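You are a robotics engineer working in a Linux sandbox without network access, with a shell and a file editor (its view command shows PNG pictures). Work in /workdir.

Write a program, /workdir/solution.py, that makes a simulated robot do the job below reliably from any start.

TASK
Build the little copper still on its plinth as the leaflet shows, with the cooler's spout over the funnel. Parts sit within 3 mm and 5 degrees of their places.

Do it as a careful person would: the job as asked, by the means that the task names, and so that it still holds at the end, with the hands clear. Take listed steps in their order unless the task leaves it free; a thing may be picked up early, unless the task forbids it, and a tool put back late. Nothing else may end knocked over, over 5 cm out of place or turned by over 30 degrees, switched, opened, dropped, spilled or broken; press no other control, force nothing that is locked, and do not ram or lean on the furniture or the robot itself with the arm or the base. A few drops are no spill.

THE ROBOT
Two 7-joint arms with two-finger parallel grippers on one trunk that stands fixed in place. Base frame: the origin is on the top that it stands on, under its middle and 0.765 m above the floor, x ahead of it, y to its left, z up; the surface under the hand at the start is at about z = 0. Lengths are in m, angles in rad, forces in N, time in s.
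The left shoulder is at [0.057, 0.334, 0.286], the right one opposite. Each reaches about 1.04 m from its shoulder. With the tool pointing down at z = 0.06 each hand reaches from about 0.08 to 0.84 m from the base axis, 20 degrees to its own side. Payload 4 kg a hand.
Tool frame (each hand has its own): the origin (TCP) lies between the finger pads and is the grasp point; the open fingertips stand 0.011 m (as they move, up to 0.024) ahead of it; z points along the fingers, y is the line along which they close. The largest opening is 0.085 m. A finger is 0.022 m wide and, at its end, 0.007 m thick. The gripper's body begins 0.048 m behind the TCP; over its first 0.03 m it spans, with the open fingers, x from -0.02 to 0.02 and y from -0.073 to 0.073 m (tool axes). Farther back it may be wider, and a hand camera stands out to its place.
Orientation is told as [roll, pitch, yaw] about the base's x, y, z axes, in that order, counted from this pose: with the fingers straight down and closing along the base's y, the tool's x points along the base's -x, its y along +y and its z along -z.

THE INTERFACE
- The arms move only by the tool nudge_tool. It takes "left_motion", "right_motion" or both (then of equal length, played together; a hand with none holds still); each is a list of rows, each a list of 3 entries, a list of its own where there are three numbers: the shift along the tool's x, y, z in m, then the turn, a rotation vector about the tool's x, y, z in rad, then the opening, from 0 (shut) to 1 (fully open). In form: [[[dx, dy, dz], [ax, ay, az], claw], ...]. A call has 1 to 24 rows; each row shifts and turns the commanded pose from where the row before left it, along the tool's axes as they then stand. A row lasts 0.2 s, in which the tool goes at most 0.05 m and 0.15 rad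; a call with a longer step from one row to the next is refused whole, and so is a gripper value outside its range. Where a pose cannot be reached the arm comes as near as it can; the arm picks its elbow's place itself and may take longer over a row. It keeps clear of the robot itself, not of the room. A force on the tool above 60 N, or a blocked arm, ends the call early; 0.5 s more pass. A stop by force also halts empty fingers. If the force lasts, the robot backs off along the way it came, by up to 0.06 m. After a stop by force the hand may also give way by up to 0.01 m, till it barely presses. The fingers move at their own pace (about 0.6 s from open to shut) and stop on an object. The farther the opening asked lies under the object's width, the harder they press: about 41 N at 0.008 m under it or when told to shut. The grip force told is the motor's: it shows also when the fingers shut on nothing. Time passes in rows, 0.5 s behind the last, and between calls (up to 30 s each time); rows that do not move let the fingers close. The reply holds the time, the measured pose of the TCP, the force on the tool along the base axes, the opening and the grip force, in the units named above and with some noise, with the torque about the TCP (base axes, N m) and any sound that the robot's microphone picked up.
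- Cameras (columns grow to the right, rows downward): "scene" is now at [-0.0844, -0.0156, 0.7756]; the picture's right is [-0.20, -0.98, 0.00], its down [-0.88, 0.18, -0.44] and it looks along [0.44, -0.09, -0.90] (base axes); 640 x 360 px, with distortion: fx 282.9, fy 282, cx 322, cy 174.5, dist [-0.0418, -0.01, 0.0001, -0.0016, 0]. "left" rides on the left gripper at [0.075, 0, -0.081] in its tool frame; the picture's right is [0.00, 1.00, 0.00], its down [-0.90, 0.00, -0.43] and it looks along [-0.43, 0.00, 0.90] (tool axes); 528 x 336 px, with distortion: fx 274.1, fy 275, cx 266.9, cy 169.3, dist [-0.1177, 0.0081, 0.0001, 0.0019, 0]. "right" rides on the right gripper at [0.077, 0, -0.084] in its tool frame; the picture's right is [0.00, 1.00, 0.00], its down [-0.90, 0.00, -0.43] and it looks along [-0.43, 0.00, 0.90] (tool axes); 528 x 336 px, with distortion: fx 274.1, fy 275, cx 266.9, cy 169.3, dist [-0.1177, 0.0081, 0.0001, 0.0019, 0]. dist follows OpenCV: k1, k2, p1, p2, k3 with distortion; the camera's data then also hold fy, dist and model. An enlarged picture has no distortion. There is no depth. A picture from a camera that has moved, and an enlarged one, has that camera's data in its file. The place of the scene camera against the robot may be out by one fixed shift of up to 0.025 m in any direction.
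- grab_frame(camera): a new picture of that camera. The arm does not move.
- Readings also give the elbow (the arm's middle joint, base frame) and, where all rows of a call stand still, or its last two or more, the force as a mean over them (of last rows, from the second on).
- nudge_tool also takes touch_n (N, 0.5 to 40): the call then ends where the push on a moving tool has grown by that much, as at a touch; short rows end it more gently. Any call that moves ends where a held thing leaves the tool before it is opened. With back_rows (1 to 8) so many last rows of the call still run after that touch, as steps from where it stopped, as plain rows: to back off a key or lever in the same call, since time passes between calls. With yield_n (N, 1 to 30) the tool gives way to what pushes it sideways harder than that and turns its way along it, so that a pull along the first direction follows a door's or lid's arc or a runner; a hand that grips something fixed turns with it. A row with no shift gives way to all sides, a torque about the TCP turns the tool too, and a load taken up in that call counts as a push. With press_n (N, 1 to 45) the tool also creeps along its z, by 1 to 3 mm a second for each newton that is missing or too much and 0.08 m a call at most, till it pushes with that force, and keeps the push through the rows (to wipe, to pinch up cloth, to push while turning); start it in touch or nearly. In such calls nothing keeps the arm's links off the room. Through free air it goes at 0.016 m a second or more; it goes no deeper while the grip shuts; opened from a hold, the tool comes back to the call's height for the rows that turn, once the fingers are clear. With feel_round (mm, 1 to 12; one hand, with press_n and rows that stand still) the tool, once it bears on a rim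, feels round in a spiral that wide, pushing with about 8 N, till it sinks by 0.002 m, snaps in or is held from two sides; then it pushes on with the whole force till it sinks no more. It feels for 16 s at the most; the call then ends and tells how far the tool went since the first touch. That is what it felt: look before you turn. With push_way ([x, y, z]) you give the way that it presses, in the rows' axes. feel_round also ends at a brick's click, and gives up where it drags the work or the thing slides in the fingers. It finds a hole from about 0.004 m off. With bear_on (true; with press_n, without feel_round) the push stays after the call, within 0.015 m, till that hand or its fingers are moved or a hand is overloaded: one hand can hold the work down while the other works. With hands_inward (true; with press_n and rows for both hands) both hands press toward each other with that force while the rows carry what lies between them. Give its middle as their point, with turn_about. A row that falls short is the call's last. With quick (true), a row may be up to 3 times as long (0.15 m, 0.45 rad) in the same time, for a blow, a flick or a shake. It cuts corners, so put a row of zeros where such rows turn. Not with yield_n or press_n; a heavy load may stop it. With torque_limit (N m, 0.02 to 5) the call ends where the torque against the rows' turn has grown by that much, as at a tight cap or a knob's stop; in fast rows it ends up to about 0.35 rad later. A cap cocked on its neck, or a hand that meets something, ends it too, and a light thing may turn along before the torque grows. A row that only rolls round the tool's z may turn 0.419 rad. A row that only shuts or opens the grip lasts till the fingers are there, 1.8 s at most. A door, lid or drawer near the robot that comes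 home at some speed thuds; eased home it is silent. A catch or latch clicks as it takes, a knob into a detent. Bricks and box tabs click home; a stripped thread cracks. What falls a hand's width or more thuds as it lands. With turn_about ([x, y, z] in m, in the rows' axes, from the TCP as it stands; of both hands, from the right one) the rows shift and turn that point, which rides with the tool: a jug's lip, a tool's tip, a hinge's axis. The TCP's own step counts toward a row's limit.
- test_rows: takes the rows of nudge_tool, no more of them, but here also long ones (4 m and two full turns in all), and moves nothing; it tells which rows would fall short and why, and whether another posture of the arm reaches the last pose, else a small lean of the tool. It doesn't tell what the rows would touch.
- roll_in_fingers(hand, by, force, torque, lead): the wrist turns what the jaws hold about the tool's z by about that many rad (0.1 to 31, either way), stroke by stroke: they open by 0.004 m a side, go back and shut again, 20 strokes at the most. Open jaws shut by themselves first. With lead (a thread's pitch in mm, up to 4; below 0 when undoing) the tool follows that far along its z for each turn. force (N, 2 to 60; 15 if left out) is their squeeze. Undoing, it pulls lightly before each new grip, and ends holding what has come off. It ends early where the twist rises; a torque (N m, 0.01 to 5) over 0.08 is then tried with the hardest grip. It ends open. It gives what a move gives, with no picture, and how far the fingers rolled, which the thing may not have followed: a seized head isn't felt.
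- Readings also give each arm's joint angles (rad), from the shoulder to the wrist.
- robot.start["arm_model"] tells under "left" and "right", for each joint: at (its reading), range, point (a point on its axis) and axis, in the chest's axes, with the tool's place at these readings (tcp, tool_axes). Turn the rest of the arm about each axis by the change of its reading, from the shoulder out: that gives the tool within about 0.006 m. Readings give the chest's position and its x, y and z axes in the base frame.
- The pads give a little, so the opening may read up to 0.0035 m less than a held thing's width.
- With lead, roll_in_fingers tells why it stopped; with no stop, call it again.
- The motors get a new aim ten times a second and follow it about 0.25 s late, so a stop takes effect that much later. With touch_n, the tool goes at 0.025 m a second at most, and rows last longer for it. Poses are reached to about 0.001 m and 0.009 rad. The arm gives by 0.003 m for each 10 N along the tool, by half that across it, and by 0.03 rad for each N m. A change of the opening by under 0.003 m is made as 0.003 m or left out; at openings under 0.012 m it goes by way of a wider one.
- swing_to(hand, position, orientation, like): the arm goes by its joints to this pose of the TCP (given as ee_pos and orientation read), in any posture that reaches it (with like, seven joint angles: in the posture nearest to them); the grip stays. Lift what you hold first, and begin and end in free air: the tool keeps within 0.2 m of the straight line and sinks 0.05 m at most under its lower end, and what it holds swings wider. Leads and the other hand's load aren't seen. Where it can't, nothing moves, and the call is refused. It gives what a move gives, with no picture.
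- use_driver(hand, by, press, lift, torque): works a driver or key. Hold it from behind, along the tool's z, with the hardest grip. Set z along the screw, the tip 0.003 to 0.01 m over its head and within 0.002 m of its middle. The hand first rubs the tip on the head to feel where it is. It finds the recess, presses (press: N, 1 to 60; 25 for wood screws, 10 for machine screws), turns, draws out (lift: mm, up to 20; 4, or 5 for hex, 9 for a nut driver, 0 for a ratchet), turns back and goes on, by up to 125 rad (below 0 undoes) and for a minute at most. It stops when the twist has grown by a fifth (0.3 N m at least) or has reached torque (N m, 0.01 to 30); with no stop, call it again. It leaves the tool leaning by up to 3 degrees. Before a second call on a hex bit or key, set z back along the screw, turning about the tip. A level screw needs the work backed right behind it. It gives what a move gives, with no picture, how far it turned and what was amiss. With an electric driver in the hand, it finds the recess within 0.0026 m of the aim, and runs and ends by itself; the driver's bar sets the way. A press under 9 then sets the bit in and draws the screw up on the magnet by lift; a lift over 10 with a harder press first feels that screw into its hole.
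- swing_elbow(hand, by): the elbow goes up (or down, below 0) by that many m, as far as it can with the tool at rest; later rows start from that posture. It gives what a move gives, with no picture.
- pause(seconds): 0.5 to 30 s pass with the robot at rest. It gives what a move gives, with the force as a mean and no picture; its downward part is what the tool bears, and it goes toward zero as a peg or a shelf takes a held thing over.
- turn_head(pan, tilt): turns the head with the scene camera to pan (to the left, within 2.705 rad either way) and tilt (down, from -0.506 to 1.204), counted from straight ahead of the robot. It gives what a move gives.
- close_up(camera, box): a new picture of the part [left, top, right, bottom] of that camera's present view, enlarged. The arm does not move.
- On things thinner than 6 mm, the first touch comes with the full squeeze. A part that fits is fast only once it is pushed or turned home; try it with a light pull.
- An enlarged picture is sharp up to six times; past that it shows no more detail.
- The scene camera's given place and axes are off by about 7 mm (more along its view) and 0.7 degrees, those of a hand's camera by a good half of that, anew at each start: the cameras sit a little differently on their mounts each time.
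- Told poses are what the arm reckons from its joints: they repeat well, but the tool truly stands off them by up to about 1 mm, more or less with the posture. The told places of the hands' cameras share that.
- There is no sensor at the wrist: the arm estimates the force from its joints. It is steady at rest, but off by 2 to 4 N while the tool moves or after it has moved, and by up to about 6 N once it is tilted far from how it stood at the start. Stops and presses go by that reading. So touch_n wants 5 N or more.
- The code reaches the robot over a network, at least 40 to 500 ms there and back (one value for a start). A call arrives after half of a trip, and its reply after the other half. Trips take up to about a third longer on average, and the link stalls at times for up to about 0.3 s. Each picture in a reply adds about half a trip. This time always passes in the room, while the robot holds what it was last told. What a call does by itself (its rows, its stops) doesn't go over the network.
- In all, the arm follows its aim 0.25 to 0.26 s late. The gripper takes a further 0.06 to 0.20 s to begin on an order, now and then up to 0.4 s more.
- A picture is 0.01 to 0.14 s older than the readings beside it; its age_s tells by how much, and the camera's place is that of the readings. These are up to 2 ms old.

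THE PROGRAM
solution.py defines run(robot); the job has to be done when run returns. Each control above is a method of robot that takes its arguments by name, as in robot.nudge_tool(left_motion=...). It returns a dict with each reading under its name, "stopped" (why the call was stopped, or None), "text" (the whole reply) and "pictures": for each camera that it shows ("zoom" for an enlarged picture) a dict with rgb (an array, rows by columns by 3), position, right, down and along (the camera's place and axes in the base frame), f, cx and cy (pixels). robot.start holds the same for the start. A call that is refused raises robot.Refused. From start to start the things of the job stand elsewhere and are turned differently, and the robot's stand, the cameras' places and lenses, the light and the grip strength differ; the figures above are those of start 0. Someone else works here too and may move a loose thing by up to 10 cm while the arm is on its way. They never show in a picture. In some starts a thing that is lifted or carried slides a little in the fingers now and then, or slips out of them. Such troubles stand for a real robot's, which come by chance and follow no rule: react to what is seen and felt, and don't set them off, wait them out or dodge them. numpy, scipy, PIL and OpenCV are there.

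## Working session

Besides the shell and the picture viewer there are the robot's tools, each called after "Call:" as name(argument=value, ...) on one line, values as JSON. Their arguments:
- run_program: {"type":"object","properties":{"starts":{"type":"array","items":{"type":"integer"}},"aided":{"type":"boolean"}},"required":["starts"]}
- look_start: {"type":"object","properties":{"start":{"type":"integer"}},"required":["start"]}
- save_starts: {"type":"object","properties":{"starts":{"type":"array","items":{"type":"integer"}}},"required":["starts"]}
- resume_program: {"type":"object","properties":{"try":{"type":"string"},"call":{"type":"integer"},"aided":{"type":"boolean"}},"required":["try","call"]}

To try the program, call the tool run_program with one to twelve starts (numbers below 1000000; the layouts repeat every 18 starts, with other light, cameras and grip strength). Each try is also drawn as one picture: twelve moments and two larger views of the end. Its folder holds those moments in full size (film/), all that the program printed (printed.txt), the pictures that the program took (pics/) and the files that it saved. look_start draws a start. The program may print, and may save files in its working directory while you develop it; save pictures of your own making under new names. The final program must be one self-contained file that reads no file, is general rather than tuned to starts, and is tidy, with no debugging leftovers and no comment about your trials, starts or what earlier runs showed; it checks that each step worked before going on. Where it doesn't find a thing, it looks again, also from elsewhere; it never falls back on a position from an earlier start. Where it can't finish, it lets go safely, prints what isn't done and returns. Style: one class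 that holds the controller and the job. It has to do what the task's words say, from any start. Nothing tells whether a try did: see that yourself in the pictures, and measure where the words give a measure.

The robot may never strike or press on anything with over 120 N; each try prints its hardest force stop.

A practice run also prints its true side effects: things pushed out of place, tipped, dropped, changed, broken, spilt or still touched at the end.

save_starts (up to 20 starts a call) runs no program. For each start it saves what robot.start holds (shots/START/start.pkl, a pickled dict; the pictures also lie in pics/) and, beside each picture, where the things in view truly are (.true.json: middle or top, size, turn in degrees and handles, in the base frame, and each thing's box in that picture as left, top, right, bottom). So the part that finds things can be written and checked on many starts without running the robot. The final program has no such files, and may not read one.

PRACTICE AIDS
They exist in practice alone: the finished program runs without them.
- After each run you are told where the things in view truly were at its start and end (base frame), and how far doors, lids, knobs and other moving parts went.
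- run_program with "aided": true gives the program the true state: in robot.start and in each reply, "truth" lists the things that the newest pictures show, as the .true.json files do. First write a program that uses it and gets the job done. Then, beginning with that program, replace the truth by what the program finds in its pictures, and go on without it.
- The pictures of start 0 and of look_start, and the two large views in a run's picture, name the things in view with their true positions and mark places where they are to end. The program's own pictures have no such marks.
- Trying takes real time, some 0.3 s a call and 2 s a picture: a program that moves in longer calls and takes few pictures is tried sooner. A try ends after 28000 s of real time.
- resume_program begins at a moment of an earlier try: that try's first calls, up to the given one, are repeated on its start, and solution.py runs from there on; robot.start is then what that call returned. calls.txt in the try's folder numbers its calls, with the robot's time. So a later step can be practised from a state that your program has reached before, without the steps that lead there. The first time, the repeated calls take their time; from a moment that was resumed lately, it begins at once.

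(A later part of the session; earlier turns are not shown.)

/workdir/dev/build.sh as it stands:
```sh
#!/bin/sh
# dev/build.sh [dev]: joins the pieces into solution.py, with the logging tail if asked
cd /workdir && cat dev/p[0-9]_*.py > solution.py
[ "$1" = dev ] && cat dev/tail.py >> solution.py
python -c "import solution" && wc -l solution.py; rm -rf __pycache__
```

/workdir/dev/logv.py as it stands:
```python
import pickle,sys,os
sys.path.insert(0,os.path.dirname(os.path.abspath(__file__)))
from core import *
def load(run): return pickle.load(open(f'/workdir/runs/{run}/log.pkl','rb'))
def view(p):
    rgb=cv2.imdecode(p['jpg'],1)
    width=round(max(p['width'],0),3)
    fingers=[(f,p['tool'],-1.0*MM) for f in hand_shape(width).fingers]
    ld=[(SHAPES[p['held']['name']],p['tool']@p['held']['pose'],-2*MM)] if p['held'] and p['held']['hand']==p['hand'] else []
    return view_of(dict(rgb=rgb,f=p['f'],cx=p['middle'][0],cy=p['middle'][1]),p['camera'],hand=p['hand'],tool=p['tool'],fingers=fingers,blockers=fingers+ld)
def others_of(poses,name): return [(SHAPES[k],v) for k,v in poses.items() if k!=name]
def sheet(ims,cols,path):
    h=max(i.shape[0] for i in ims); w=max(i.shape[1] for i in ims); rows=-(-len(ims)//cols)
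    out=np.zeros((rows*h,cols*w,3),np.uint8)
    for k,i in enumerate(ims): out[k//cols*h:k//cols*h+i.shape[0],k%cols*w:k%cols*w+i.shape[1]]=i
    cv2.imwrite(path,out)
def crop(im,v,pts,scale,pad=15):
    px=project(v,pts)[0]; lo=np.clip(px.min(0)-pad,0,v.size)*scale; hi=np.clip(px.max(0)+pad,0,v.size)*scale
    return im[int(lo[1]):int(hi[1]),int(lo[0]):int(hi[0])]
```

```bash
cd /workdir; head -c 29000 dev/p7*.py
```

```text
# ------------------------------------------------------------------ the job

# Looks of the left hand, mirrored for the right: the spot (x, y), the tool's yaw and pitch (degrees), the distance.
TOUR = [(0.22, 0.36, 165, 0, 0.37), (0.29, 0.33, 90, 0, 0.37), (0.42, 0.36, 25, 0, 0.37), (0.26, 0.31, 20, 8, 0.37),
        (0.34, 0.06, -15, 0, 0.35), (0.40, 0.24, 180, 0, 0.37), (0.28, 0.17, 230, 10, 0.35)]
PLINTH_LOOKS = [(175, 0, 0.24), (85, -12, 0.27), (30, 18, 0.24)]
FAR_SPOTS = [(0.12, 0.45), (0.08, 0.17), (0.25, 0.0), (0.43, 0.1), (0.56, 0.38)]
SURVEY_BOX, WHOLE_BOX = [89, 5, 439, 228], [0, 0, 528, 336]
MOUTH = 0.032 * np.array([[1, 0, 0], [-1, 0, 0], [0, 1, 0], [0, -1, 0]])
SQUEEZE, TOUCH, HOVER = 13 * MM, 8.0, 0.022
FEEDBACK = np.repeat([0.6, 0.3], 3)
WOUND_UP = 2.3
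SEEN, CERTAIN = 0.3, 0.44
MAX_STEPS, MAX_TROUBLES = 64, 6


class StillBuilder:
    """Drives the robot, keeps track of where things are, and builds the still.
    A step that goes wrong raises RuntimeError; a fresh look and another try follow."""

    def __init__(self, robot):
        self.robot, self.reading, self.lens = robot, robot.start, robot.start["pictures"]
        self.aim = {hand: self.tool(hand) for hand in HANDS}
        self.opening = dict.fromkeys(HANDS, MAX_OPENING)
        self.told_mount = {hand: np.linalg.inv(self.aim[hand]) @ camera_pose(self.lens[hand]) for hand in HANDS}
        self.mount = dict(self.told_mount)
        self.poses, self.built, self.held = {}, [], None
        self.shunned, self.refuted = ({name: [] for name in SEATS} for _ in range(2))
        self.doubts, self.tours = set(), Counter()

    # Moving

    def tool(self, hand):
        return tool_pose(self.reading[hand + "_ee_pos"], *self.reading[hand + "_orientation"])

    def holds(self, hand):
        return self.held is not None and self.held.hand == hand

    def move(self, hand, stops, step=ROW_SHIFT, **options):
        """Leads the tool straight from stop to stop; tells whether it got to the end.
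        Rows count from the robot's own aim, of which the readings are a noisy copy."""
        path = np.concatenate([straight(a, b, step) for a, b in zip([self.aim[hand], *stops], stops)])
        for first in range(0, len(path), CALL_ROWS):
            leg = path[first:first + CALL_ROWS]
            rows = rows_along(self.aim[hand], leg, self.opening[hand] / MAX_OPENING)
            self.reading = self.robot.nudge_tool(**{hand + "_motion": rows}, **options)
            tool, aim, stopped = self.tool(hand), leg[-1], self.reading["stopped"]
            if stopped:
                aim = min(straight(self.aim[hand], aim, 0.2 * MM), key=lambda pose: np.linalg.norm((pose - tool)[:3, 3]))
            gap = np.r_[(tool - aim)[:3, 3], turn_between(aim, tool)]
            near = np.linalg.norm(gap[:3]) < 7 * MM and np.linalg.norm(gap[3:]) < 0.04
            self.aim[hand] = tool if not near else aim if stopped else twisted(aim, gap * FEEDBACK, aim[:3, 3])
            if self.holds(hand) and self.reading[hand + "_width"] < self.held.width - 5 * MM:
                name, self.held = self.held.name, None
                raise RuntimeError(f"the {name} slipped out of the fingers")
            if stopped or not near:
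                return False
        return True

    def go(self, hand, pose, step=ROW_SHIFT, **options):
        return self.move(hand, [pose], step, **options)

    def set_fingers(self, hand, opening):
        self.opening[hand] = opening
        self.move(hand, [self.aim[hand]] * 2)

    def lift_to(self, hand, height, step=ROW_SHIFT):
        return self.go(hand, shifted(self.aim[hand], UP * max(height - self.aim[hand][2, 3], 0)), step)

    def can_follow(self, hand, stops):
        rows = rows_along(self.aim[hand], stops, self.opening[hand] / MAX_OPENING)
        return "fall short" not in self.robot.test_rows(**{hand + "_motion": rows})["text"]

    def travel(self, hand, end, opening=None):
        """Takes the tool to a pose along a free route, with the other hand out of the way.
        Fingers that are to narrow do so before it, and those that are to widen after it."""
        other = HANDS[hand == "left"]
        if end is not PARKED[hand]:
            self.park(other)
            if np.abs(self.reading[hand + "_joint angles"][:3]).max() > WOUND_UP and not self.holds(hand):
                self.park(hand)
        opening = opening or self.opening[hand]
        load = to_world(self.held.pose, SHAPES[self.held.name].skin) if self.holds(hand) else np.zeros((0, 3))
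        width = self.held.width if self.holds(hand) else min(opening, self.opening[hand])
        route = plan_route(hand, self.aim[hand], end, width, load, obstacles_among(self.poses) + [(IDLE_HAND, self.aim[other])])
        if route is None:
            raise RuntimeError(f"the {hand} hand finds no free way")
        if opening < self.opening[hand]:
            self.set_fingers(hand, opening)
        if not self.move(hand, route):
            raise RuntimeError(f"the {hand} arm fell short of where it was sent")
        if opening > self.opening[hand]:
            self.set_fingers(hand, opening)

    def is_parked(self, hand):
        return np.linalg.norm((self.aim[hand] - PARKED[hand])[:3, 3]) < 0.02

    def park(self, hand):
        """Takes an empty hand out of the way, and its arm back to its home posture."""
        if not self.is_parked(hand):
            with suppress(RuntimeError):
                self.travel(hand, PARKED[hand])
        if not self.is_parked(hand) or np.abs(np.subtract(self.reading[hand + "_joint angles"], HOME_JOINTS)).max() > 0.8:
            self.unwind(hand)

    def unwind(self, hand):
        """Lifts an empty hand clear of everything and swings the arm to its home posture."""
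        self.lift_to(hand, HOME[2, 3] + 0.02, 0.02)
        self.reading = self.robot.swing_to(hand=hand, position=PARKED[hand][:3, 3].tolist(), like=HOME_JOINTS,
                                           orientation=[0.0, 0.0, SIDE[hand] * HOME_YAW])
        self.aim[hand] = self.tool(hand)

    # Seeing

    def look(self, hand, points=None, box=SURVEY_BOX):
        """A view of these points, or else of a box of the hand camera's picture."""
        if points is not None:
            box = zoom_box(self.lens[hand], self.tool(hand) @ self.mount[hand], points)
        picture = self.robot.close_up(camera=hand, box=box)["pictures"]["zoom"]
        tool = camera_pose(picture) @ np.linalg.inv(self.told_mount[hand])
        width = round(max(self.reading[hand + "_width"], 0), 3)
        fingers = [(finger, tool, -1.0 * MM) for finger in hand_shape(width).fingers]
        load = [(SHAPES[self.held.name], tool @ self.held.pose, -2 * MM)] if self.holds(hand) else []
        return view_of(picture, tool @ self.mount[hand], hand=hand, tool=tool, fingers=fingers, blockers=fingers + load)

    def look_from(self, hand, target, yaw, pitch, distance):
        """A wide view from a set stop, or from the nearest one that the arm and the still allow."""
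        fingers = hand_shape(MAX_OPENING)
        poses = np.array([aimed(self.mount[hand], target, SIDE[hand] * (yaw + turn), pitch, distance + more)
                          for more, turn in product((0, 0.04, 0.08, 0.12), (0, 15, -15, 30, -30))])
        free = np.isfinite(crowding(poses, fingers.skin, 0.02, obstacles_among(self.poses)[len(PILLARS):]))
        self.travel(hand, poses[np.argmax(free & (joint_room(hand, poses) > 0.03))], MAX_OPENING)
        return self.look(hand)

    def look_at(self, target, direction, distance, points=None):
        """A view of a target from about this direction, by the hand that suits best."""
        plans = {hand: plan_look(hand, self.mount[hand], target, direction, distance, obstacles_among(self.poses)) for hand in HANDS}
        hand = min(plans, key=lambda hand: plans[hand][0] + 2 * np.linalg.norm(self.aim[hand][:2, 3] - target[:2]))
        self.travel(hand, plans[hand][1], MAX_OPENING)
        return self.look(hand, points)

    def tour(self, hand):
        """Views of this hand's half of the table, each time from slightly other places."""
        turn = (0, -12, 12)[self.tours[hand] % 3]
        self.tours[hand] += 1
        return [self.look_from(hand, (x, SIDE[hand] * y, 0.02), yaw + turn, *stop) for x, y, yaw, *stop in TOUR]

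    def outline(self, name):
        return to_world(self.poses[name], SHAPES[name].skin)

    def others(self, name):
        return obstacles_among(self.poses, name)[len(PILLARS):]

    def loose(self):
        return [name for name in SEATS if name in self.poses and name not in self.built]

    def missing(self):
        return [name for name in SEATS if name not in self.poses]

    def next_part(self):
        return next((name for name in SEATS if name not in self.built), None)

    def fit_standing(self, views, name, pose, shift):
        """Fits the plinth or a seated part, whose height is known."""
        turn = [0.002, 0.002, 0.005] if name == "plinth" else [0.01, 0.01, 0.03]
        return fit_pose(views, SHAPES[name], pose, [shift, shift, 0.05 * MM], turn, self.others(name))

    def fit_loose(self, views, name):
        return fit_resting(views, SHAPES[name], self.poses[name], 2 * MM, 0.06, self.others(name))

    def find_plinth(self, views):
        return search(views, OUTLINED_PLINTH, turned(range(0, 360, 4)), 0, *PLINTH_REGION, slack=4)[0].pose

    def survey(self):
        """Finds the plinth, sets the hand cameras right on it, and finds all else."""
        views = self.tour("left") + self.tour("right")
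        plinth = self.find_plinth(views)
        near = [self.look_from(hand, plinth[:3, 3] + UP * 0.02, *stop) for hand in HANDS[::-1] for stop in PLINTH_LOOKS]
        corrections, plinth, trust = calibrate(views + near, SHAPES["plinth"], plinth)
        if trust < 5:
            raise RuntimeError("the plinth is not seen clearly")
        self.mount = {hand: self.mount[hand] @ corrections[hand] for hand in HANDS}
        self.poses["plinth"] = plinth
        for name, region in FURNITURE.items():
            guesses = search(views, SHAPES[name], turned(np.arange(-21, 22, 1.5)), SHAPES[name].low[2], *np.array(region))
            fits = [fit_pose(views, SHAPES[name], g.pose, [5 * MM, 5 * MM, 0.05 * MM], [0.001, 0.001, 0.02]) for g in guesses[:3]]
            self.poses[name] = max(fits, key=lambda fit: fit.support).pose
        self.find_missing(views)

    def confirm(self, name, view=None):
        """Fits a loose part anew in a close view and tells whether it is there; if not, it counts as missing."""
        shape = SHAPES[name]
        view = view or self.look_at(to_world(self.poses[name], shape.centre), np.array([0.2, 0, 1]), 0.22, self.outline(name))
        fit = self.fit_loose([view], name)
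        if plausibility([view], name, fit, self.others(name)) < SEEN - 0.05:
            self.refuted[name].append(self.poses.pop(name))
            return False
        self.poses[name] = fit.pose
        return True

    def pick_out(self, views, names, region, stages=STAGES):
        """Seeks these parts in the views, and takes a close look at each doubtful find."""
        found = identify(views, names, self.poses, self.refuted, region, stages)
        self.poses.update({name: find.pose for name, find in found.items()})
        for name, find in found.items():
            if find.score < CERTAIN:
                self.confirm(name)

    def find_missing(self, views):
        """Finds the parts whose place is unknown, looking farther afield if need be."""
        self.pick_out(views, self.missing(), TABLE)
        for side in (1, -1):
            if self.missing():
                views += [self.look_at(np.array([x, side * y, 0.02]), np.array([lean, -0.2 * side, 1]), 0.3)
                          for x, y in FAR_SPOTS for lean in (-0.2, 0.4)]
                self.pick_out(views, self.missing(), WHOLE_TABLE)

    def find_at_seat(self, name):
        """Looks whether a lost part has fallen into its seat, or onto it."""
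        shape, seat = SHAPES[name], seat_of(name, self.poses)
        views = [self.look_at(to_world(seat, shape.centre), np.array([-0.3, side, 1]), 0.24) for side in (0.4, -0.4)]
        fit = self.fit_standing(views, name, seat, 1.5 * MM)
        if fit.support > SEEN + 0.2 and colour_gap(views, name, fit.pose) < 0.5:
            self.poses[name] = fit.pose
        else:
            stages = [(True, seat[2, 3] + SEATS[name][0] * MM * share) for share in (0.3, 1)]
            self.pick_out(views, [name], around(seat[:3, 3], 0.04), stages)

    def take_stock(self):
        """Looks over the table anew and follows up whatever has left its place."""
        views = self.tour("left") + self.tour("right")
        before = self.poses["plinth"]
        fit = self.fit_standing(views, "plinth", before, 2 * MM)
        if fit.support < SEEN + 0.1:
            fit = fit_pose(views, SHAPES["plinth"], self.find_plinth(views), [5 * MM, 5 * MM, 0.05 * MM], [0.001, 0.001, 0.05], rounds=3)
        if fit.support > SEEN + 0.1:
            for name in ["plinth", *self.built]:
                self.poses[name] = fit.pose @ np.linalg.inv(before) @ self.poses[name]
        for name in self.built[::-1]:
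            fit = self.fit_standing(views, name, self.poses[name], 2 * MM)
            if fit.count > 300 and fit.support < SEEN - 0.1:
                self.built.remove(name)
        for name in self.loose():
            fit = self.fit_loose(views, name)
            if fit.support > SEEN:
                self.poses[name] = fit.pose
            elif fit.count > 100:
                del self.poses[name]
        if self.next_part() in self.missing():
            self.find_at_seat(self.next_part())
        self.find_missing(views)

    def find_yaw(self, name):
        """Reads the spin of the tub from its spout, or of the coil from its link, from
        three sides; one look does if it shows clearly that the part sits as it should."""
        shape, first, seat, views = SHAPES[name], self.poses[name], seat_of(name, self.poses), []
        for side in (0, 120, 240):
            outward = unit((first @ spun(side * DEG))[:3, :2] @ shape.telltale.centre[:2])
            views.append(self.look_at(to_world(first, shape.centre), UP + 0.35 * outward, 0.2, self.outline(name)))
            fit = fit_pose(views, shape, self.poses[name], 2 * MM, 0.03, self.others(name))
            if fit.support < SEEN:
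                raise RuntimeError(f"the {name} is not where it was")
            self.poses[name], margin = best_yaw(views, shape, fit.pose, self.others(name))
            if margin > 2.5 and alike(shape, self.poses[name], seat, 2.5 * MM, 2 * DEG):
                return

    def check_unmoved(self, views, names, occasion):
        """Raises if one of these things should show in the views but does not; once for each occasion."""
        for name in names:
            fit = fit_pose(views, SHAPES[name], self.poses[name], 1.5 * MM, 0.02, self.others(name), rounds=1)
            if fit.count > 80 and fit.support < SEEN - 0.05 and (occasion, name) not in self.doubts:
                self.doubts.add((occasion, name))
                raise RuntimeError(f"the {name} seems to have been moved")

    # Handling

    def sight(self, plan):
        """Brings the hand before a part and fits the part anew; tells whether the plan still holds."""
        name, hand = plan.name, plan.hand
        before, shape = self.poses[name], SHAPES[name]
        self.travel(hand, before @ plan.grip @ DRAWN_BACK, plan.opening)
        neighbours = [other for other in self.loose() if 0 < np.linalg.norm((self.poses[other] - before)[:2, 3]) < 0.18]
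        self.check_unmoved([self.look(hand, box=WHOLE_BOX)], neighbours, name)
        if not self.confirm(name, self.look(hand, self.outline(name))):
            raise RuntimeError(f"the {name} is not where it was")
        return alike(shape, before, self.poses[name], 4 * MM, 6 * DEG)

    def pick_up(self, plan):
        """Grips a part that the hand stands before, and lifts it."""
        name, hand = plan.name, plan.hand
        pick, before = self.poses[name] @ plan.grip, self.aim[hand]
        lifted = shifted(pick, plan.way * max(0.06, SEATS[name][0] * MM + 0.02))
        if not self.can_follow(hand, [pick, *straight(pick, lifted, 0.015)]):
            raise RuntimeError(f"the {hand} arm cannot lift the {name} that way")
        self.go(hand, pick @ pose_of(UP * (0.01 - STAND_OFF)))
        if self.go(hand, pick @ pose_of(UP * -0.012), touch_n=TOUCH):
            self.go(hand, pick, 3 * MM, touch_n=TOUCH)
        if np.linalg.norm((self.tool(hand) - pick)[:3, 3]) > 2.5 * MM:
            self.go(hand, before, 0.01)
            raise RuntimeError(f"the fingers met something on their way to the {name}")
        self.set_fingers(hand, max(plan.width - SQUEEZE, 0))
        if abs(self.reading[hand + "_width"] - plan.width + 1 * MM) > 3.5 * MM:
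            self.set_fingers(hand, plan.opening)
            self.go(hand, before, 0.01)
            raise RuntimeError(f"the fingers did not close on the {name} as they should")
        origin, planned = self.poses.pop(name), np.linalg.inv(plan.grip)
        in_hand = np.linalg.inv(self.tool(hand)) @ origin
        in_hand[1, 3] = planned[1, 3]
        self.held = Record(name=name, hand=hand, width=plan.width, pose=in_hand, planned=planned, origin=[origin])
        self.go(hand, shifted(pick, plan.way * 0.016), 5 * MM)
        if not self.go(hand, lifted, 0.015):
            raise RuntimeError(f"the {name} does not come free")

    def load(self):
        return to_world(self.aim[self.held.hand] @ self.held.pose, SHAPES[self.held.name].skin)

    def refit_held(self, view):
        """Fits the held part anew; tells whether it still sits in the fingers as it did."""
        before, shape = self.held.pose, SHAPES[self.held.name]
        fit = fit_held(view, shape, before)
        if fit.support < SEEN:
            raise RuntimeError(f"the {self.held.name} is not seen in the fingers")
        self.held.pose = fit.pose
        return alike(shape, before, fit.pose, 3 * MM, 4 * DEG)

    def place_for(self, goal):
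        """The tool pose that brings the held part to a goal; a round part keeps its spin."""
        if SHAPES[self.held.name].round:
            goal = goal @ spun(turn_between(goal, self.aim[self.held.hand] @ self.held.pose) @ goal[:3, 2])
        return goal @ np.linalg.inv(self.held.pose)

    def carry(self, goals, rise):
        """Brings the held part over the goal that suits best as it is held; gives that goal's index."""
        hand = self.held.hand
        self.refit_held(self.look(hand, self.load()))
        plan = plan_place(self.held, self.aim[hand], goals, rise, obstacles_among(self.poses))
        if plan is None:
            raise RuntimeError(f"the {self.held.name} cannot be set down as it is held")
        self.travel(hand, shifted(plan.place, UP * (rise + HOVER)))
        return plan.index

    def is_free(self, hand, pose):
        skin = np.vstack([hand_shape(self.held.width).skin, to_world(self.held.pose, SHAPES[self.held.name].skin)])
        poses = straight(self.aim[hand], pose, 0.01)
        return joint_room(hand, poses).min() > 0 and np.isfinite(crowding(poses, skin, 6 * MM, obstacles_among(self.poses))).all()

    def line_up(self, name, hand, height):
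        """Fits the things that take the held part, from beside the seat and from over it,
        and the part itself; tells whether it still sits in the fingers as it did."""
        place = self.place_for(seat_of(name, self.poses))
        mouths = np.vstack([to_world(self.poses[host], np.multiply(point, MM)) + MOUTH for host, point, _ in SEATS[name][1:]])
        toward = unit((place @ self.mount[hand] - place)[:3, 3] * [1, 1, 0])
        views = []
        for aside in (0.04, 0):
            hover = shifted(place, UP * height - toward * aside)
            if not aside or self.is_free(hand, hover):
                self.go(hand, hover, 0.02)
                views.append(self.look(hand, np.vstack([mouths, self.load()])))
        for host, _, _ in SEATS[name][1:]:
            fit = self.fit_standing(views, host, self.poses[host], 1.5 * MM)
            if fit.support > SEEN:
                self.poses[host] = fit.pose
            elif fit.count > 60:
                raise RuntimeError(f"the {host} is not where it was")
        return self.refit_held(views[-1])

    def lower(self, hand, place, rise):
        """Lowers the held part until it is borne and tells whether that is at the place; if not, lifts it again."""
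        self.go(hand, shifted(place, UP * (rise + 0.012)), 0.01)
        for height, step in ((rise + 3 * MM, 5 * MM), (rise - 5 * MM, 2 * MM), (2 * MM, 4 * MM), (-6 * MM, 1.5 * MM)):
            if height < self.aim[hand][2, 3] - place[2, 3] and not self.go(hand, shifted(place, UP * height), step, touch_n=TOUCH):
                break
        down = self.tool(hand)[2, 3] - place[2, 3] < SHAPES[self.held.name].slack
        if not down:
            self.lift_to(hand, place[2, 3] + rise + HOVER, 8 * MM)
        return down

    def let_go(self):
        held, hand, self.held = self.held, self.held.hand, None
        self.poses[held.name] = self.tool(hand) @ held.pose
        self.set_fingers(hand, held.width + RELEASE_SPARE)
        back = self.aim[hand] @ DRAWN_BACK
        self.go(hand, self.aim[hand] @ pose_of(UP * -0.02), 7 * MM)
        self.go(hand, back, 0.02)

    def seat(self):
        """Carries the held part to its seat, sets it in and checks that it sits."""
        name, hand, steady = self.held.name, self.held.hand, False
        rise = SEATS[name][0] * MM
        for _ in range(5):
            if not steady:
                self.carry([seat_of(name, self.poses)], rise)
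            steady = self.line_up(name, hand, rise + HOVER)
            if steady and self.lower(hand, self.place_for(seat_of(name, self.poses)), rise):
                break
        else:
            raise RuntimeError(f"the {name} does not go in")
        self.let_go()
        self.poses[name][2, 3] = seat_of(name, self.poses)[2, 3]
        fit = self.fit_standing([self.look(hand, self.outline(name))], name, self.poses[name], 1.5 * MM)
        if fit.support < SEEN:
            raise RuntimeError(f"the {name} is not seen in its seat")
        self.poses[name] = fit.pose

    def put_aside(self, rests):
        """Sets the held part down at one of these poses, the first if it can; a spot that proves taken is struck off."""
        name, hand = self.held.name, self.held.hand
        for _ in range(4):
            rest = rests[self.carry(rests, ASIDE_RISE)]
            if self.refit_held(self.look(hand, self.load())):
                if self.lower(hand, self.place_for(rest), ASIDE_RISE):
                    return self.let_go()
                rests = [other for other in rests if not alike(SHAPES[name], other, rest, 0.05, np.inf)] or rests
        raise RuntimeError(f"the {name} cannot be put down")

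    def free_hands(self):
        """Puts a held part back, or else on a free spot, and takes both hands away."""
        if self.held:
            origin, self.held.origin = self.held.origin, []
            self.put_aside(origin + resting_poses(self.held.name, self.poses))
        for hand in sorted(HANDS, key=self.is_parked):
            self.park(hand) if self.poses else self.unwind(hand)

    # The job

    def advance(self, name):
        """Counts a part as built if it sits in its seat, or else makes one carry toward that."""
        if name not in self.poses:
            raise RuntimeError(f"the {name} is not found")
        if SHAPES[name].telltale:
            self.find_yaw(name)
        seat = seat_of(name, self.poses)
        if alike(SHAPES[name], self.poses[name], seat, 2.5 * MM, 3 * DEG):
            self.poses[name] = pose_of([*self.poses[name][:2, 3], seat[2, 3]], UP * heading(self.poses[name]))
            self.built.append(name)
            return
        for _ in range(3):
            plan = plan_step(name, self.poses, self.loose(), self.shunned)
            if plan is None:
                raise RuntimeError(f"no grip can take the {name}" if self.confirm(name) else f"the {name} is not where it was")
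            self.shunned[plan.name].append(self.poses[plan.name] @ plan.grip)
            if self.sight(plan):
                break
            self.shunned[plan.name].pop()
        self.pick_up(plan)
        if np.allclose(plan.goal, seat):
            self.seat()
        else:
            self.put_aside([plan.goal, *resting_poses(plan.name, self.poses)])
        self.shunned[plan.name].clear()

    def inspect(self):
        """Looks at the finished still from both sides."""
        middle, outline = self.poses["plinth"][:3, 3] + UP * 0.12, np.vstack([self.outline(name) for name in SEATS])
        views = [self.look_at(middle, np.array([-0.5, side, 1.0]), 0.33, outline) for side in (0.6, -0.6)]
        self.check_unmoved(views, self.built, "inspection")

    def build(self):
        troubles, in_doubt = Counter(), True
        for _ in range(MAX_STEPS):
            name = self.next_part()
            try:
                if in_doubt:
                    self.free_hands()
                    self.take_stock() if self.poses else self.survey()
                    in_doubt = False
                elif name:
                    self.advance(name)
                else:
                    self.inspect()
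                    break
            except (RuntimeError, self.robot.Refused) as trouble:
                print(trouble)
                troubles[name], in_doubt = troubles[name] + 1, True
                if troubles[name] > MAX_TROUBLES:
                    break
        self.finish()

    def finish(self):
        """Lets go of anything still held where it is borne, parks both hands and tells what is not done."""
        if self.held:
            hand = self.held.hand
            self.go(hand, shifted(self.aim[hand], UP * (-self.load()[:, 2].min() - 5 * MM)), touch_n=TOUCH)
            self.let_go()
        for hand in sorted(HANDS, key=self.is_parked):
            with suppress(self.robot.Refused):
                self.park(hand)
        left = [name for name in SEATS if name not in self.built]
        print("Not built in: " + ", ".join(left) if left else "The still is built.")


def run(robot):
    StillBuilder(robot).build()
```

```bash
cd /workdir; tail -c +29001 dev/p7*.py; cat dev/tail.py; cat dev/fallen.py; cat dev/fake.py
```

```text
# ======================= dev tail (logging only) =======================
import pickle, time, traceback
np.set_printoptions(precision=2, suppress=True, linewidth=200)
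NAMES=dict(zip("lamp wick stove boiler seal column basket head flask funnel pedestal tub coil pipe thermometer plinth".split(),"spirit lamp,wick holder,still stove,still boiler,still seal ring,still column,lavender basket,still head,lavender water flask,tiny enamel funnel,cooler pedestal,little cooler tub,cooling coil,swan neck pipe,still thermometer,copper still plinth".split(',')))
LOG=[]; PICS=[]; TRUTH={}; B=[None]; T0=time.time()
def note(*a):
    LOG.append('%6.1f c%d '%(B[0].reading['time'],CALLS[0])+' '.join(str(x) for x in a))
def brief(*a):
    note(*a); print(*a)
def _wrap(name,after,before=None):
    f=getattr(StillBuilder,name)
    def g(self,*a,**k):
        ctx=before(self,*a,**k) if before else None
        r=f(self,*a,**k); after(self,r,ctx,*a,**k); return r
    setattr(StillBuilder,name,g)
def _truth(reply):
    for t in reply.get('truth') or []:
        for k,v in NAMES.items():
            if v==t['name']: TRUTH[k]=t
class Spy:
    def __init__(self,robot): self._r=robot
    def __getattr__(self,n):
        f=getattr(self._r,n)
        if n in('start','Refused'): return f
        def g(*a,**k):
            r=f(*a,**k); CALLS[0]+=1; _truth(r); return r
        return g
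CALLS=[0]
def _terr(name,P):
    t=TRUTH.get(name)
    return '' if not t else 'truth d %s tilt %s yaw %s'%((to_world(P,SHAPES[name].centre)-t['centre'])*1000,t.get('tilt'),t.get('yaw'))
def _d(name,A,C):
    c=SHAPES[name].centre; return '%s %s'%((to_world(C,c)-to_world(A,c))*1000,turn_between(A,C)/DEG)
def _move(self,r,ctx,hand,path,step=0,**o):
    T=self.tool(hand); R=self.reading
    note('  move',hand[0],len(path),'touch' if o else '','ok' if r else 'SHORT %s'%str(R['stopped'])[:75],'z %.1f'%(T[2,3]*1000),'err',(T[:3,3]-path[-1][:3,3])*1000,turn_between(path[-1],T)*1000,'F',np.array(R[hand+'_ft_force']),'w %.1f/%.0f'%(R[hand+'_width']*1000,R[hand+'_grip_force']),'q',np.round(R[hand+'_joint angles'],1).tolist())
_wrap('move',_move)
def _look(self,v,ctx,hand,points=None,box=None):
    v.index=len(PICS)
    PICS.append(dict(jpg=cv2.imencode('.png',v.rgb)[1],f=v.f,middle=v.middle,camera=v.camera,tool=v.tool,hand=hand,width=self.reading[hand+'_width'],poses=dict(self.poses),built=list(self.built),held=self.held and dict(vars(self.held)),truth=dict(TRUTH),time=self.reading['time']))
    note('  look',hand[0],'#%d'%v.index,'f %.0f'%v.f)
_wrap('look',_look)
_wrap('fit_loose',lambda self,r,ctx,views,name:note(' loose',name,'sup %.2f n %d'%(r.support,r.count),_d(name,self.poses[name],r.pose),'tilt %.1f'%(angle_between(r.pose[:3,2],UP)/DEG),_terr(name,r.pose)))
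_wrap('fit_standing',lambda self,r,ctx,views,name,pose,shift:note(' standing',name,'sup %.2f n %d'%(r.support,r.count),_d(name,pose,r.pose),_terr(name,r.pose)))
_wrap('find_yaw',lambda self,r,ctx,name:note(' yaw',name,_d(name,ctx,self.poses[name]),'%.1f'%(heading(self.poses[name])/DEG),_terr(name,self.poses[name])),lambda self,name:self.poses[name])
_wrap('lower',lambda self,r,ctx,hand,place,rise:note(' LOWER',self.held.name,'above %.1f'%((self.tool(hand)-place)[2,3]*1000),'lateral',(self.tool(hand)-place)[:2,3]*1000,'F',np.array(self.reading[hand+'_ft_force']),_terr(self.held.name,self.tool(hand)@self.held.pose)))
_wrap('sight',lambda *a:None,lambda self,p:note('PLAN',p.name,p.hand,'cost %.1f w %.0f open %.0f lean %.0f>%.0f'%(p.cost,p.width*1000,p.opening*1000,angle_between((self.poses[p.name]@p.grip)[:3,2],-UP)/DEG,angle_between((p.goal@p.grip)[:3,2],-UP)/DEG),'goal',p.goal[:3,3]*1000,'real %.0f'%(time.time()-T0)))
def _unmoved(self,views,names,occasion):
    out=[]
    for name in names:
        fit=fit_pose(views,SHAPES[name],self.poses[name],1.5*MM,0.02,self.others(name),rounds=1)
        if fit.count: out.append('%s %.2f/%d'%(name,fit.support,fit.count))
    note(' unmoved',', '.join(out))
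_wrap('check_unmoved',lambda *a:None,_unmoved)
_fit_held=fit_held
def fit_held(view,shape,pose):
    r=_fit_held(view,shape,pose); n=B[0].held.name; note(' held',n,'sup %.2f n %d'%(r.support,r.count),_d(n,pose,r.pose),_terr(n,view.tool@r.pose)); return r
_identify=identify
def identify(views,names,*a):
    r=_identify(views,names,*a); note('IDENT',len(names),'->',{n:(np.round(p.pose[:3,3],3).tolist(),round(float(p.score),2)) for n,p in r.items()},'real %.0f'%(time.time()-T0)); return r
_calibrate=calibrate
def calibrate(*a):
    r=_calibrate(*a); note('CAL trust %.1f'%r[2],r[1][:3,3]*1000,heading(r[1])/DEG,[(c[:3,3]*1000,turn_between(np.eye(4),c)*1000) for c in r[0].values()]); return r
_print=print
def print(*a):
    _print('%.0f'%B[0].reading['time'],*a); note('PRINT',*a)
def run(robot):
    B[0]=b=StillBuilder(Spy(robot))
    try: b.build()
    except Exception: note(traceback.format_exc()); _print(traceback.format_exc()[-400:])
    _print('built',len(b.built),'sim %.0f real %.0f'%(b.reading['time'],time.time()-T0))
    open('log.txt','w').write('\n'.join(LOG)+'\n'); pickle.dump(dict(pics=PICS,mount=b.mount,told=b.told_mount,poses=b.poses),open('log.pkl','wb'))
"""Offline: each part fallen in each resting tilt at some spots; plays its carries. python dev/fallen.py RUN part..."""
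import sys; sys.path.insert(0,'/workdir/dev')
from fake import *
L=load(sys.argv[1]); base=start_poses(L); rng=np.random.default_rng(0)
for name in sys.argv[2:]:
    S=SHAPES[name]; order=list(SEATS); k=order.index(name)
    poses=dict(base)
    for n in order[:k]: poses[n]=seat_of(n,poses)
    home=to_world(base[name],S.centre)[:2]; seat=seat_of(name,poses)[:2,3]
    for tilt in RESTING_TILTS[name]:
        if tilt==0 and name!='seal' or tilt==180 and name in REVERSIBLE+('head','coil'): continue
        out=[]; t=time.time()
        while len(out)<5:
            c=np.r_[home+(seat-home)*rng.uniform(0,1)+rng.normal(size=2)*0.04,0]
            P=posed(S,Rotation.from_euler('xz',[tilt,rng.uniform(0,360)],degrees=True).as_matrix(),c); P[2,3]-=to_world(P,S.skin)[:,2].min()
            obs=obstacles_among(poses,name)
            for z in (0,8*MM,22*MM):
                g=gaps_to(obs,to_world(shifted(P,UP*(z+0.3*MM)),S.skin)[None],0)[:,0]
                if g.min()>0: break
            else: continue
            fl=[i for i in range(len(obs)) if g[i]<2*MM]
            if not((z==0 and not fl) or (z>0 and len(fl)==1 and not obs[fl[0]][0].grips and distance_to(obs[fl[0]][0],to_local(obs[fl[0]][1],c+UP*z/2))<0)): continue
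            b=Fake(L,{**poses,name:shifted(P,UP*z)}); b.built=order[:k]; res='long'
            for _ in range(8):
                try: b.advance(name)
                except RuntimeError as e: res='FAIL(%s @%.2f,%.2f)'%(str(e)[:7]+str(e)[-8:],c[0],c[1]); break
                if name in b.built: res=''; break
            out.append('+'.join(x[4:] if x[:4]==name[:4] else x for x in b.log)+res)
        print(name,tilt,' | '.join(out),'%.0fs'%(time.time()-t),flush=True)
"""Offline run of the job's planning with perfect perception: python dev/fake.py RUN [seed: lay some parts about at random]"""
import sys,time; sys.path.insert(0,'/workdir/dev')
from logv import *
import logv,core
class Refused(Exception): pass
class Fake(StillBuilder):
    def __init__(self,L,poses):
        self.robot=Record(Refused=Refused); self.aim=dict(PARKED); self.opening=dict.fromkeys(HANDS,MAX_OPENING)
        self.mount=self.told_mount=L['mount']; self.poses=poses; self.built=[]; self.held=None
        self.shunned,self.refuted=({n:[] for n in SEATS} for _ in range(2)); self.doubts,self.tours=set(),Counter()
        self.reading={h+'_joint angles':HOME_JOINTS for h in HANDS}; self.log=[]; self.unwinds=0; self.minroom=9
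    def tool(self,h): return self.aim[h]
    def move(self,hand,stops,step=0,**o):
        self.aim[hand]=stops[-1]
        self.reading[hand+'_width']=getattr(self,'w',0)
        self.minroom=min(self.minroom,joint_room(hand,np.array(stops)).min())
        return True
    def can_follow(self,*a): return True
    def unwind(self,h): self.aim[h]=PARKED[h]; self.unwinds+=1
    def look(self,hand,points=None,box=None): return Record(hand=hand)
    def check_unmoved(self,*a): pass
    def confirm(self,*a): return True
    def refit_held(self,v): return True
    def fit_standing(self,views,name,pose,shift): return Record(pose=pose,support=1,count=1000)
    def take_stock(self): self.tour('left'); self.tour('right')
    def find_yaw(self,name):
        shape,first=SHAPES[name],self.poses[name]
        for side in (0,120,240):
            self.look_at(to_world(first,shape.centre),UP+0.35*unit((first@spun(side*DEG))[:3,:2]@shape.telltale.centre[:2]),0.2)
    def lower(self,hand,place,rise): self.aim[hand]=place; return True
    def pick_up(self,plan):
        self.log.append('%s%s%s'%(plan.name[:4],plan.hand[0].upper(),'%.0f'%plan.cost)); self.w=plan.width-MM; super().pick_up(plan)
def scatter(poses,rng,count):
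    for name in rng.choice(list(SEATS),count,replace=False):
        S=SHAPES[name]
        for _ in range(200):
            tilt=rng.choice(RESTING_TILTS[name]); R=Rotation.from_euler('xz',[tilt,rng.uniform(0,360)],degrees=True).as_matrix()
            c=np.array([rng.uniform(0.14,0.5),rng.uniform(-0.48,0.48),0]); P=np.eye(4); P[:3,:3]=R; P[:3,3]=c-R@S.centre
            P[2,3]-=to_world(P,S.skin)[:,2].min()
            obs=obstacles_among(poses,name)
            for z in (0,8*MM,22*MM):
                Q=shifted(P,UP*(z+0.3*MM)); g=gaps_to(obs,to_world(Q,S.skin)[None],0)[:,0]
                if g.min()>0: break
            else: continue
            floor=[k for k,(s,_) in enumerate(obs) if g[k]<2*MM]
            if (z==0 and not floor) or (z>0 and len(floor)==1 and not obs[floor[0]][0].grips and obs[floor[0]][0] is not PILLAR and distance_to(obs[floor[0]][0],to_local(obs[floor[0]][1],c+UP*z/2))<0):
                poses[name]=shifted(P,UP*z); print('  laid',name,tilt,np.round(c[:2],2),z); break
def start_poses(L):
    if 'first' in L: return dict(L['first'])
    poses=dict(next(p for p in L['pics'] if len(p['poses'])==19)['poses'])
    return poses
if __name__=='__main__':
    for arg in sys.argv[1:]:
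        run,_,seed=arg.partition(':'); L=load(run); poses=start_poses(L); t=time.time()
        if run=='018_start3':
            views=[view({**p,'camera':p['tool']@L['mount'][p['hand']]}) for p in L['pics'][:14]]
            poses['pedestal']=identify(views,['pedestal'],{k:v for k,v in poses.items() if k!='pedestal'},{'pedestal':[]},TABLE)['pedestal'].pose
        print(arg)
        if seed: scatter(poses,np.random.default_rng(int(seed)),3)
        b=Fake(L,poses); b.build()
        print('  ',' '.join(b.log),'| unwinds',b.unwinds,'room %.2f'%b.minroom,'%.0fs'%(time.time()-t),flush=True)
```

```bash
cd /workdir; export OMP_NUM_THREADS=1 OPENBLAS_NUM_THREADS=1; dev/build.sh dev; (timeout 550 python dev/fake.py 018_start5 019_start3 > /tmp/f1.txt 2>&1 &) ; timeout 550 python dev/fake.py 018_start12 019_start17 > /tmp/f2.txt 2>&1; sleep 5; cat /tmp/f1.txt /tmp/f2.txt; cat /tmp/g.py
```

```text
1807 solution.py
018_start5
The still is built.
   lampR2 flasR1 wickR3 funnR9 funnR1 stovL1 pedeR2 boilL0 tubR0 sealL4 coilL1 coluL0 baskL1 headR0 pipeR0 therL1 | unwinds 0 room 0.17 51s
019_start3
The still is built.
   lampR2 flasL4 flasL2 wickR4 funnL1 stovL1 pedeR2 boilL0 tubR0 sealR4 coilR1 coluL0 baskL1 headR0 pipeR0 therR1 | unwinds 0 room 0.04 22s
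018_start12
The still is built.
   lampR2 flasR1 stovL1 wickR18 wickR12 wickR8 wickR5 funnR1 stovL0 pedeL1 boilL0 tubR0 sealL4 coilR1 coluL0 baskL1 headR0 pipeR0 therL1 | unwinds 0 room 0.04 69s
019_start17
The still is built.
   lampL2 flasL0 wickR4 funnL1 stovL1 pedeL1 boilL0 tubR1 sealL4 coilR0 coluL0 baskL1 headR0 pipeR0 therL1 | unwinds 0 room 0.10 17s
import sys; sys.path.insert(0,'/workdir/dev')
from fake import *
for name in ('funnel','thermometer','pipe'):
    S=SHAPES[name]; G=grips_of(name)
    print(name,'grips by width/lean:',sorted(Counter((round(g.width*1000),int(round(angle_between(g.poses[0][:3,2],-S.grip_frames[0 if name!='pipe' or g.cost.min()<0.3 else 1][:3,2])/DEG))) for g in G).items()))
    for tilt in RESTING_TILTS[name]:
        P=posed(S,Rotation.from_euler('x',tilt,degrees=True).as_matrix(),np.array([0.45,0.3,0])); P[2,3]-=to_world(P,S.skin)[:,2].min()
        ok=Counter()
        for g in G:
            T=P@g.poses; c=taking_costs(T,g.width,UP,[],g.cost+np.where(T[:,2,2]<0.2,0,np.inf)).min(0)
            for k in np.flatnonzero(np.isfinite(c)): ok[(round(g.width*1000),int(round(angle_between(g.poses[k][:3,2],-UP)/DEG/5)*5))]+=1
        print('  tilt',tilt,sorted(ok))
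```

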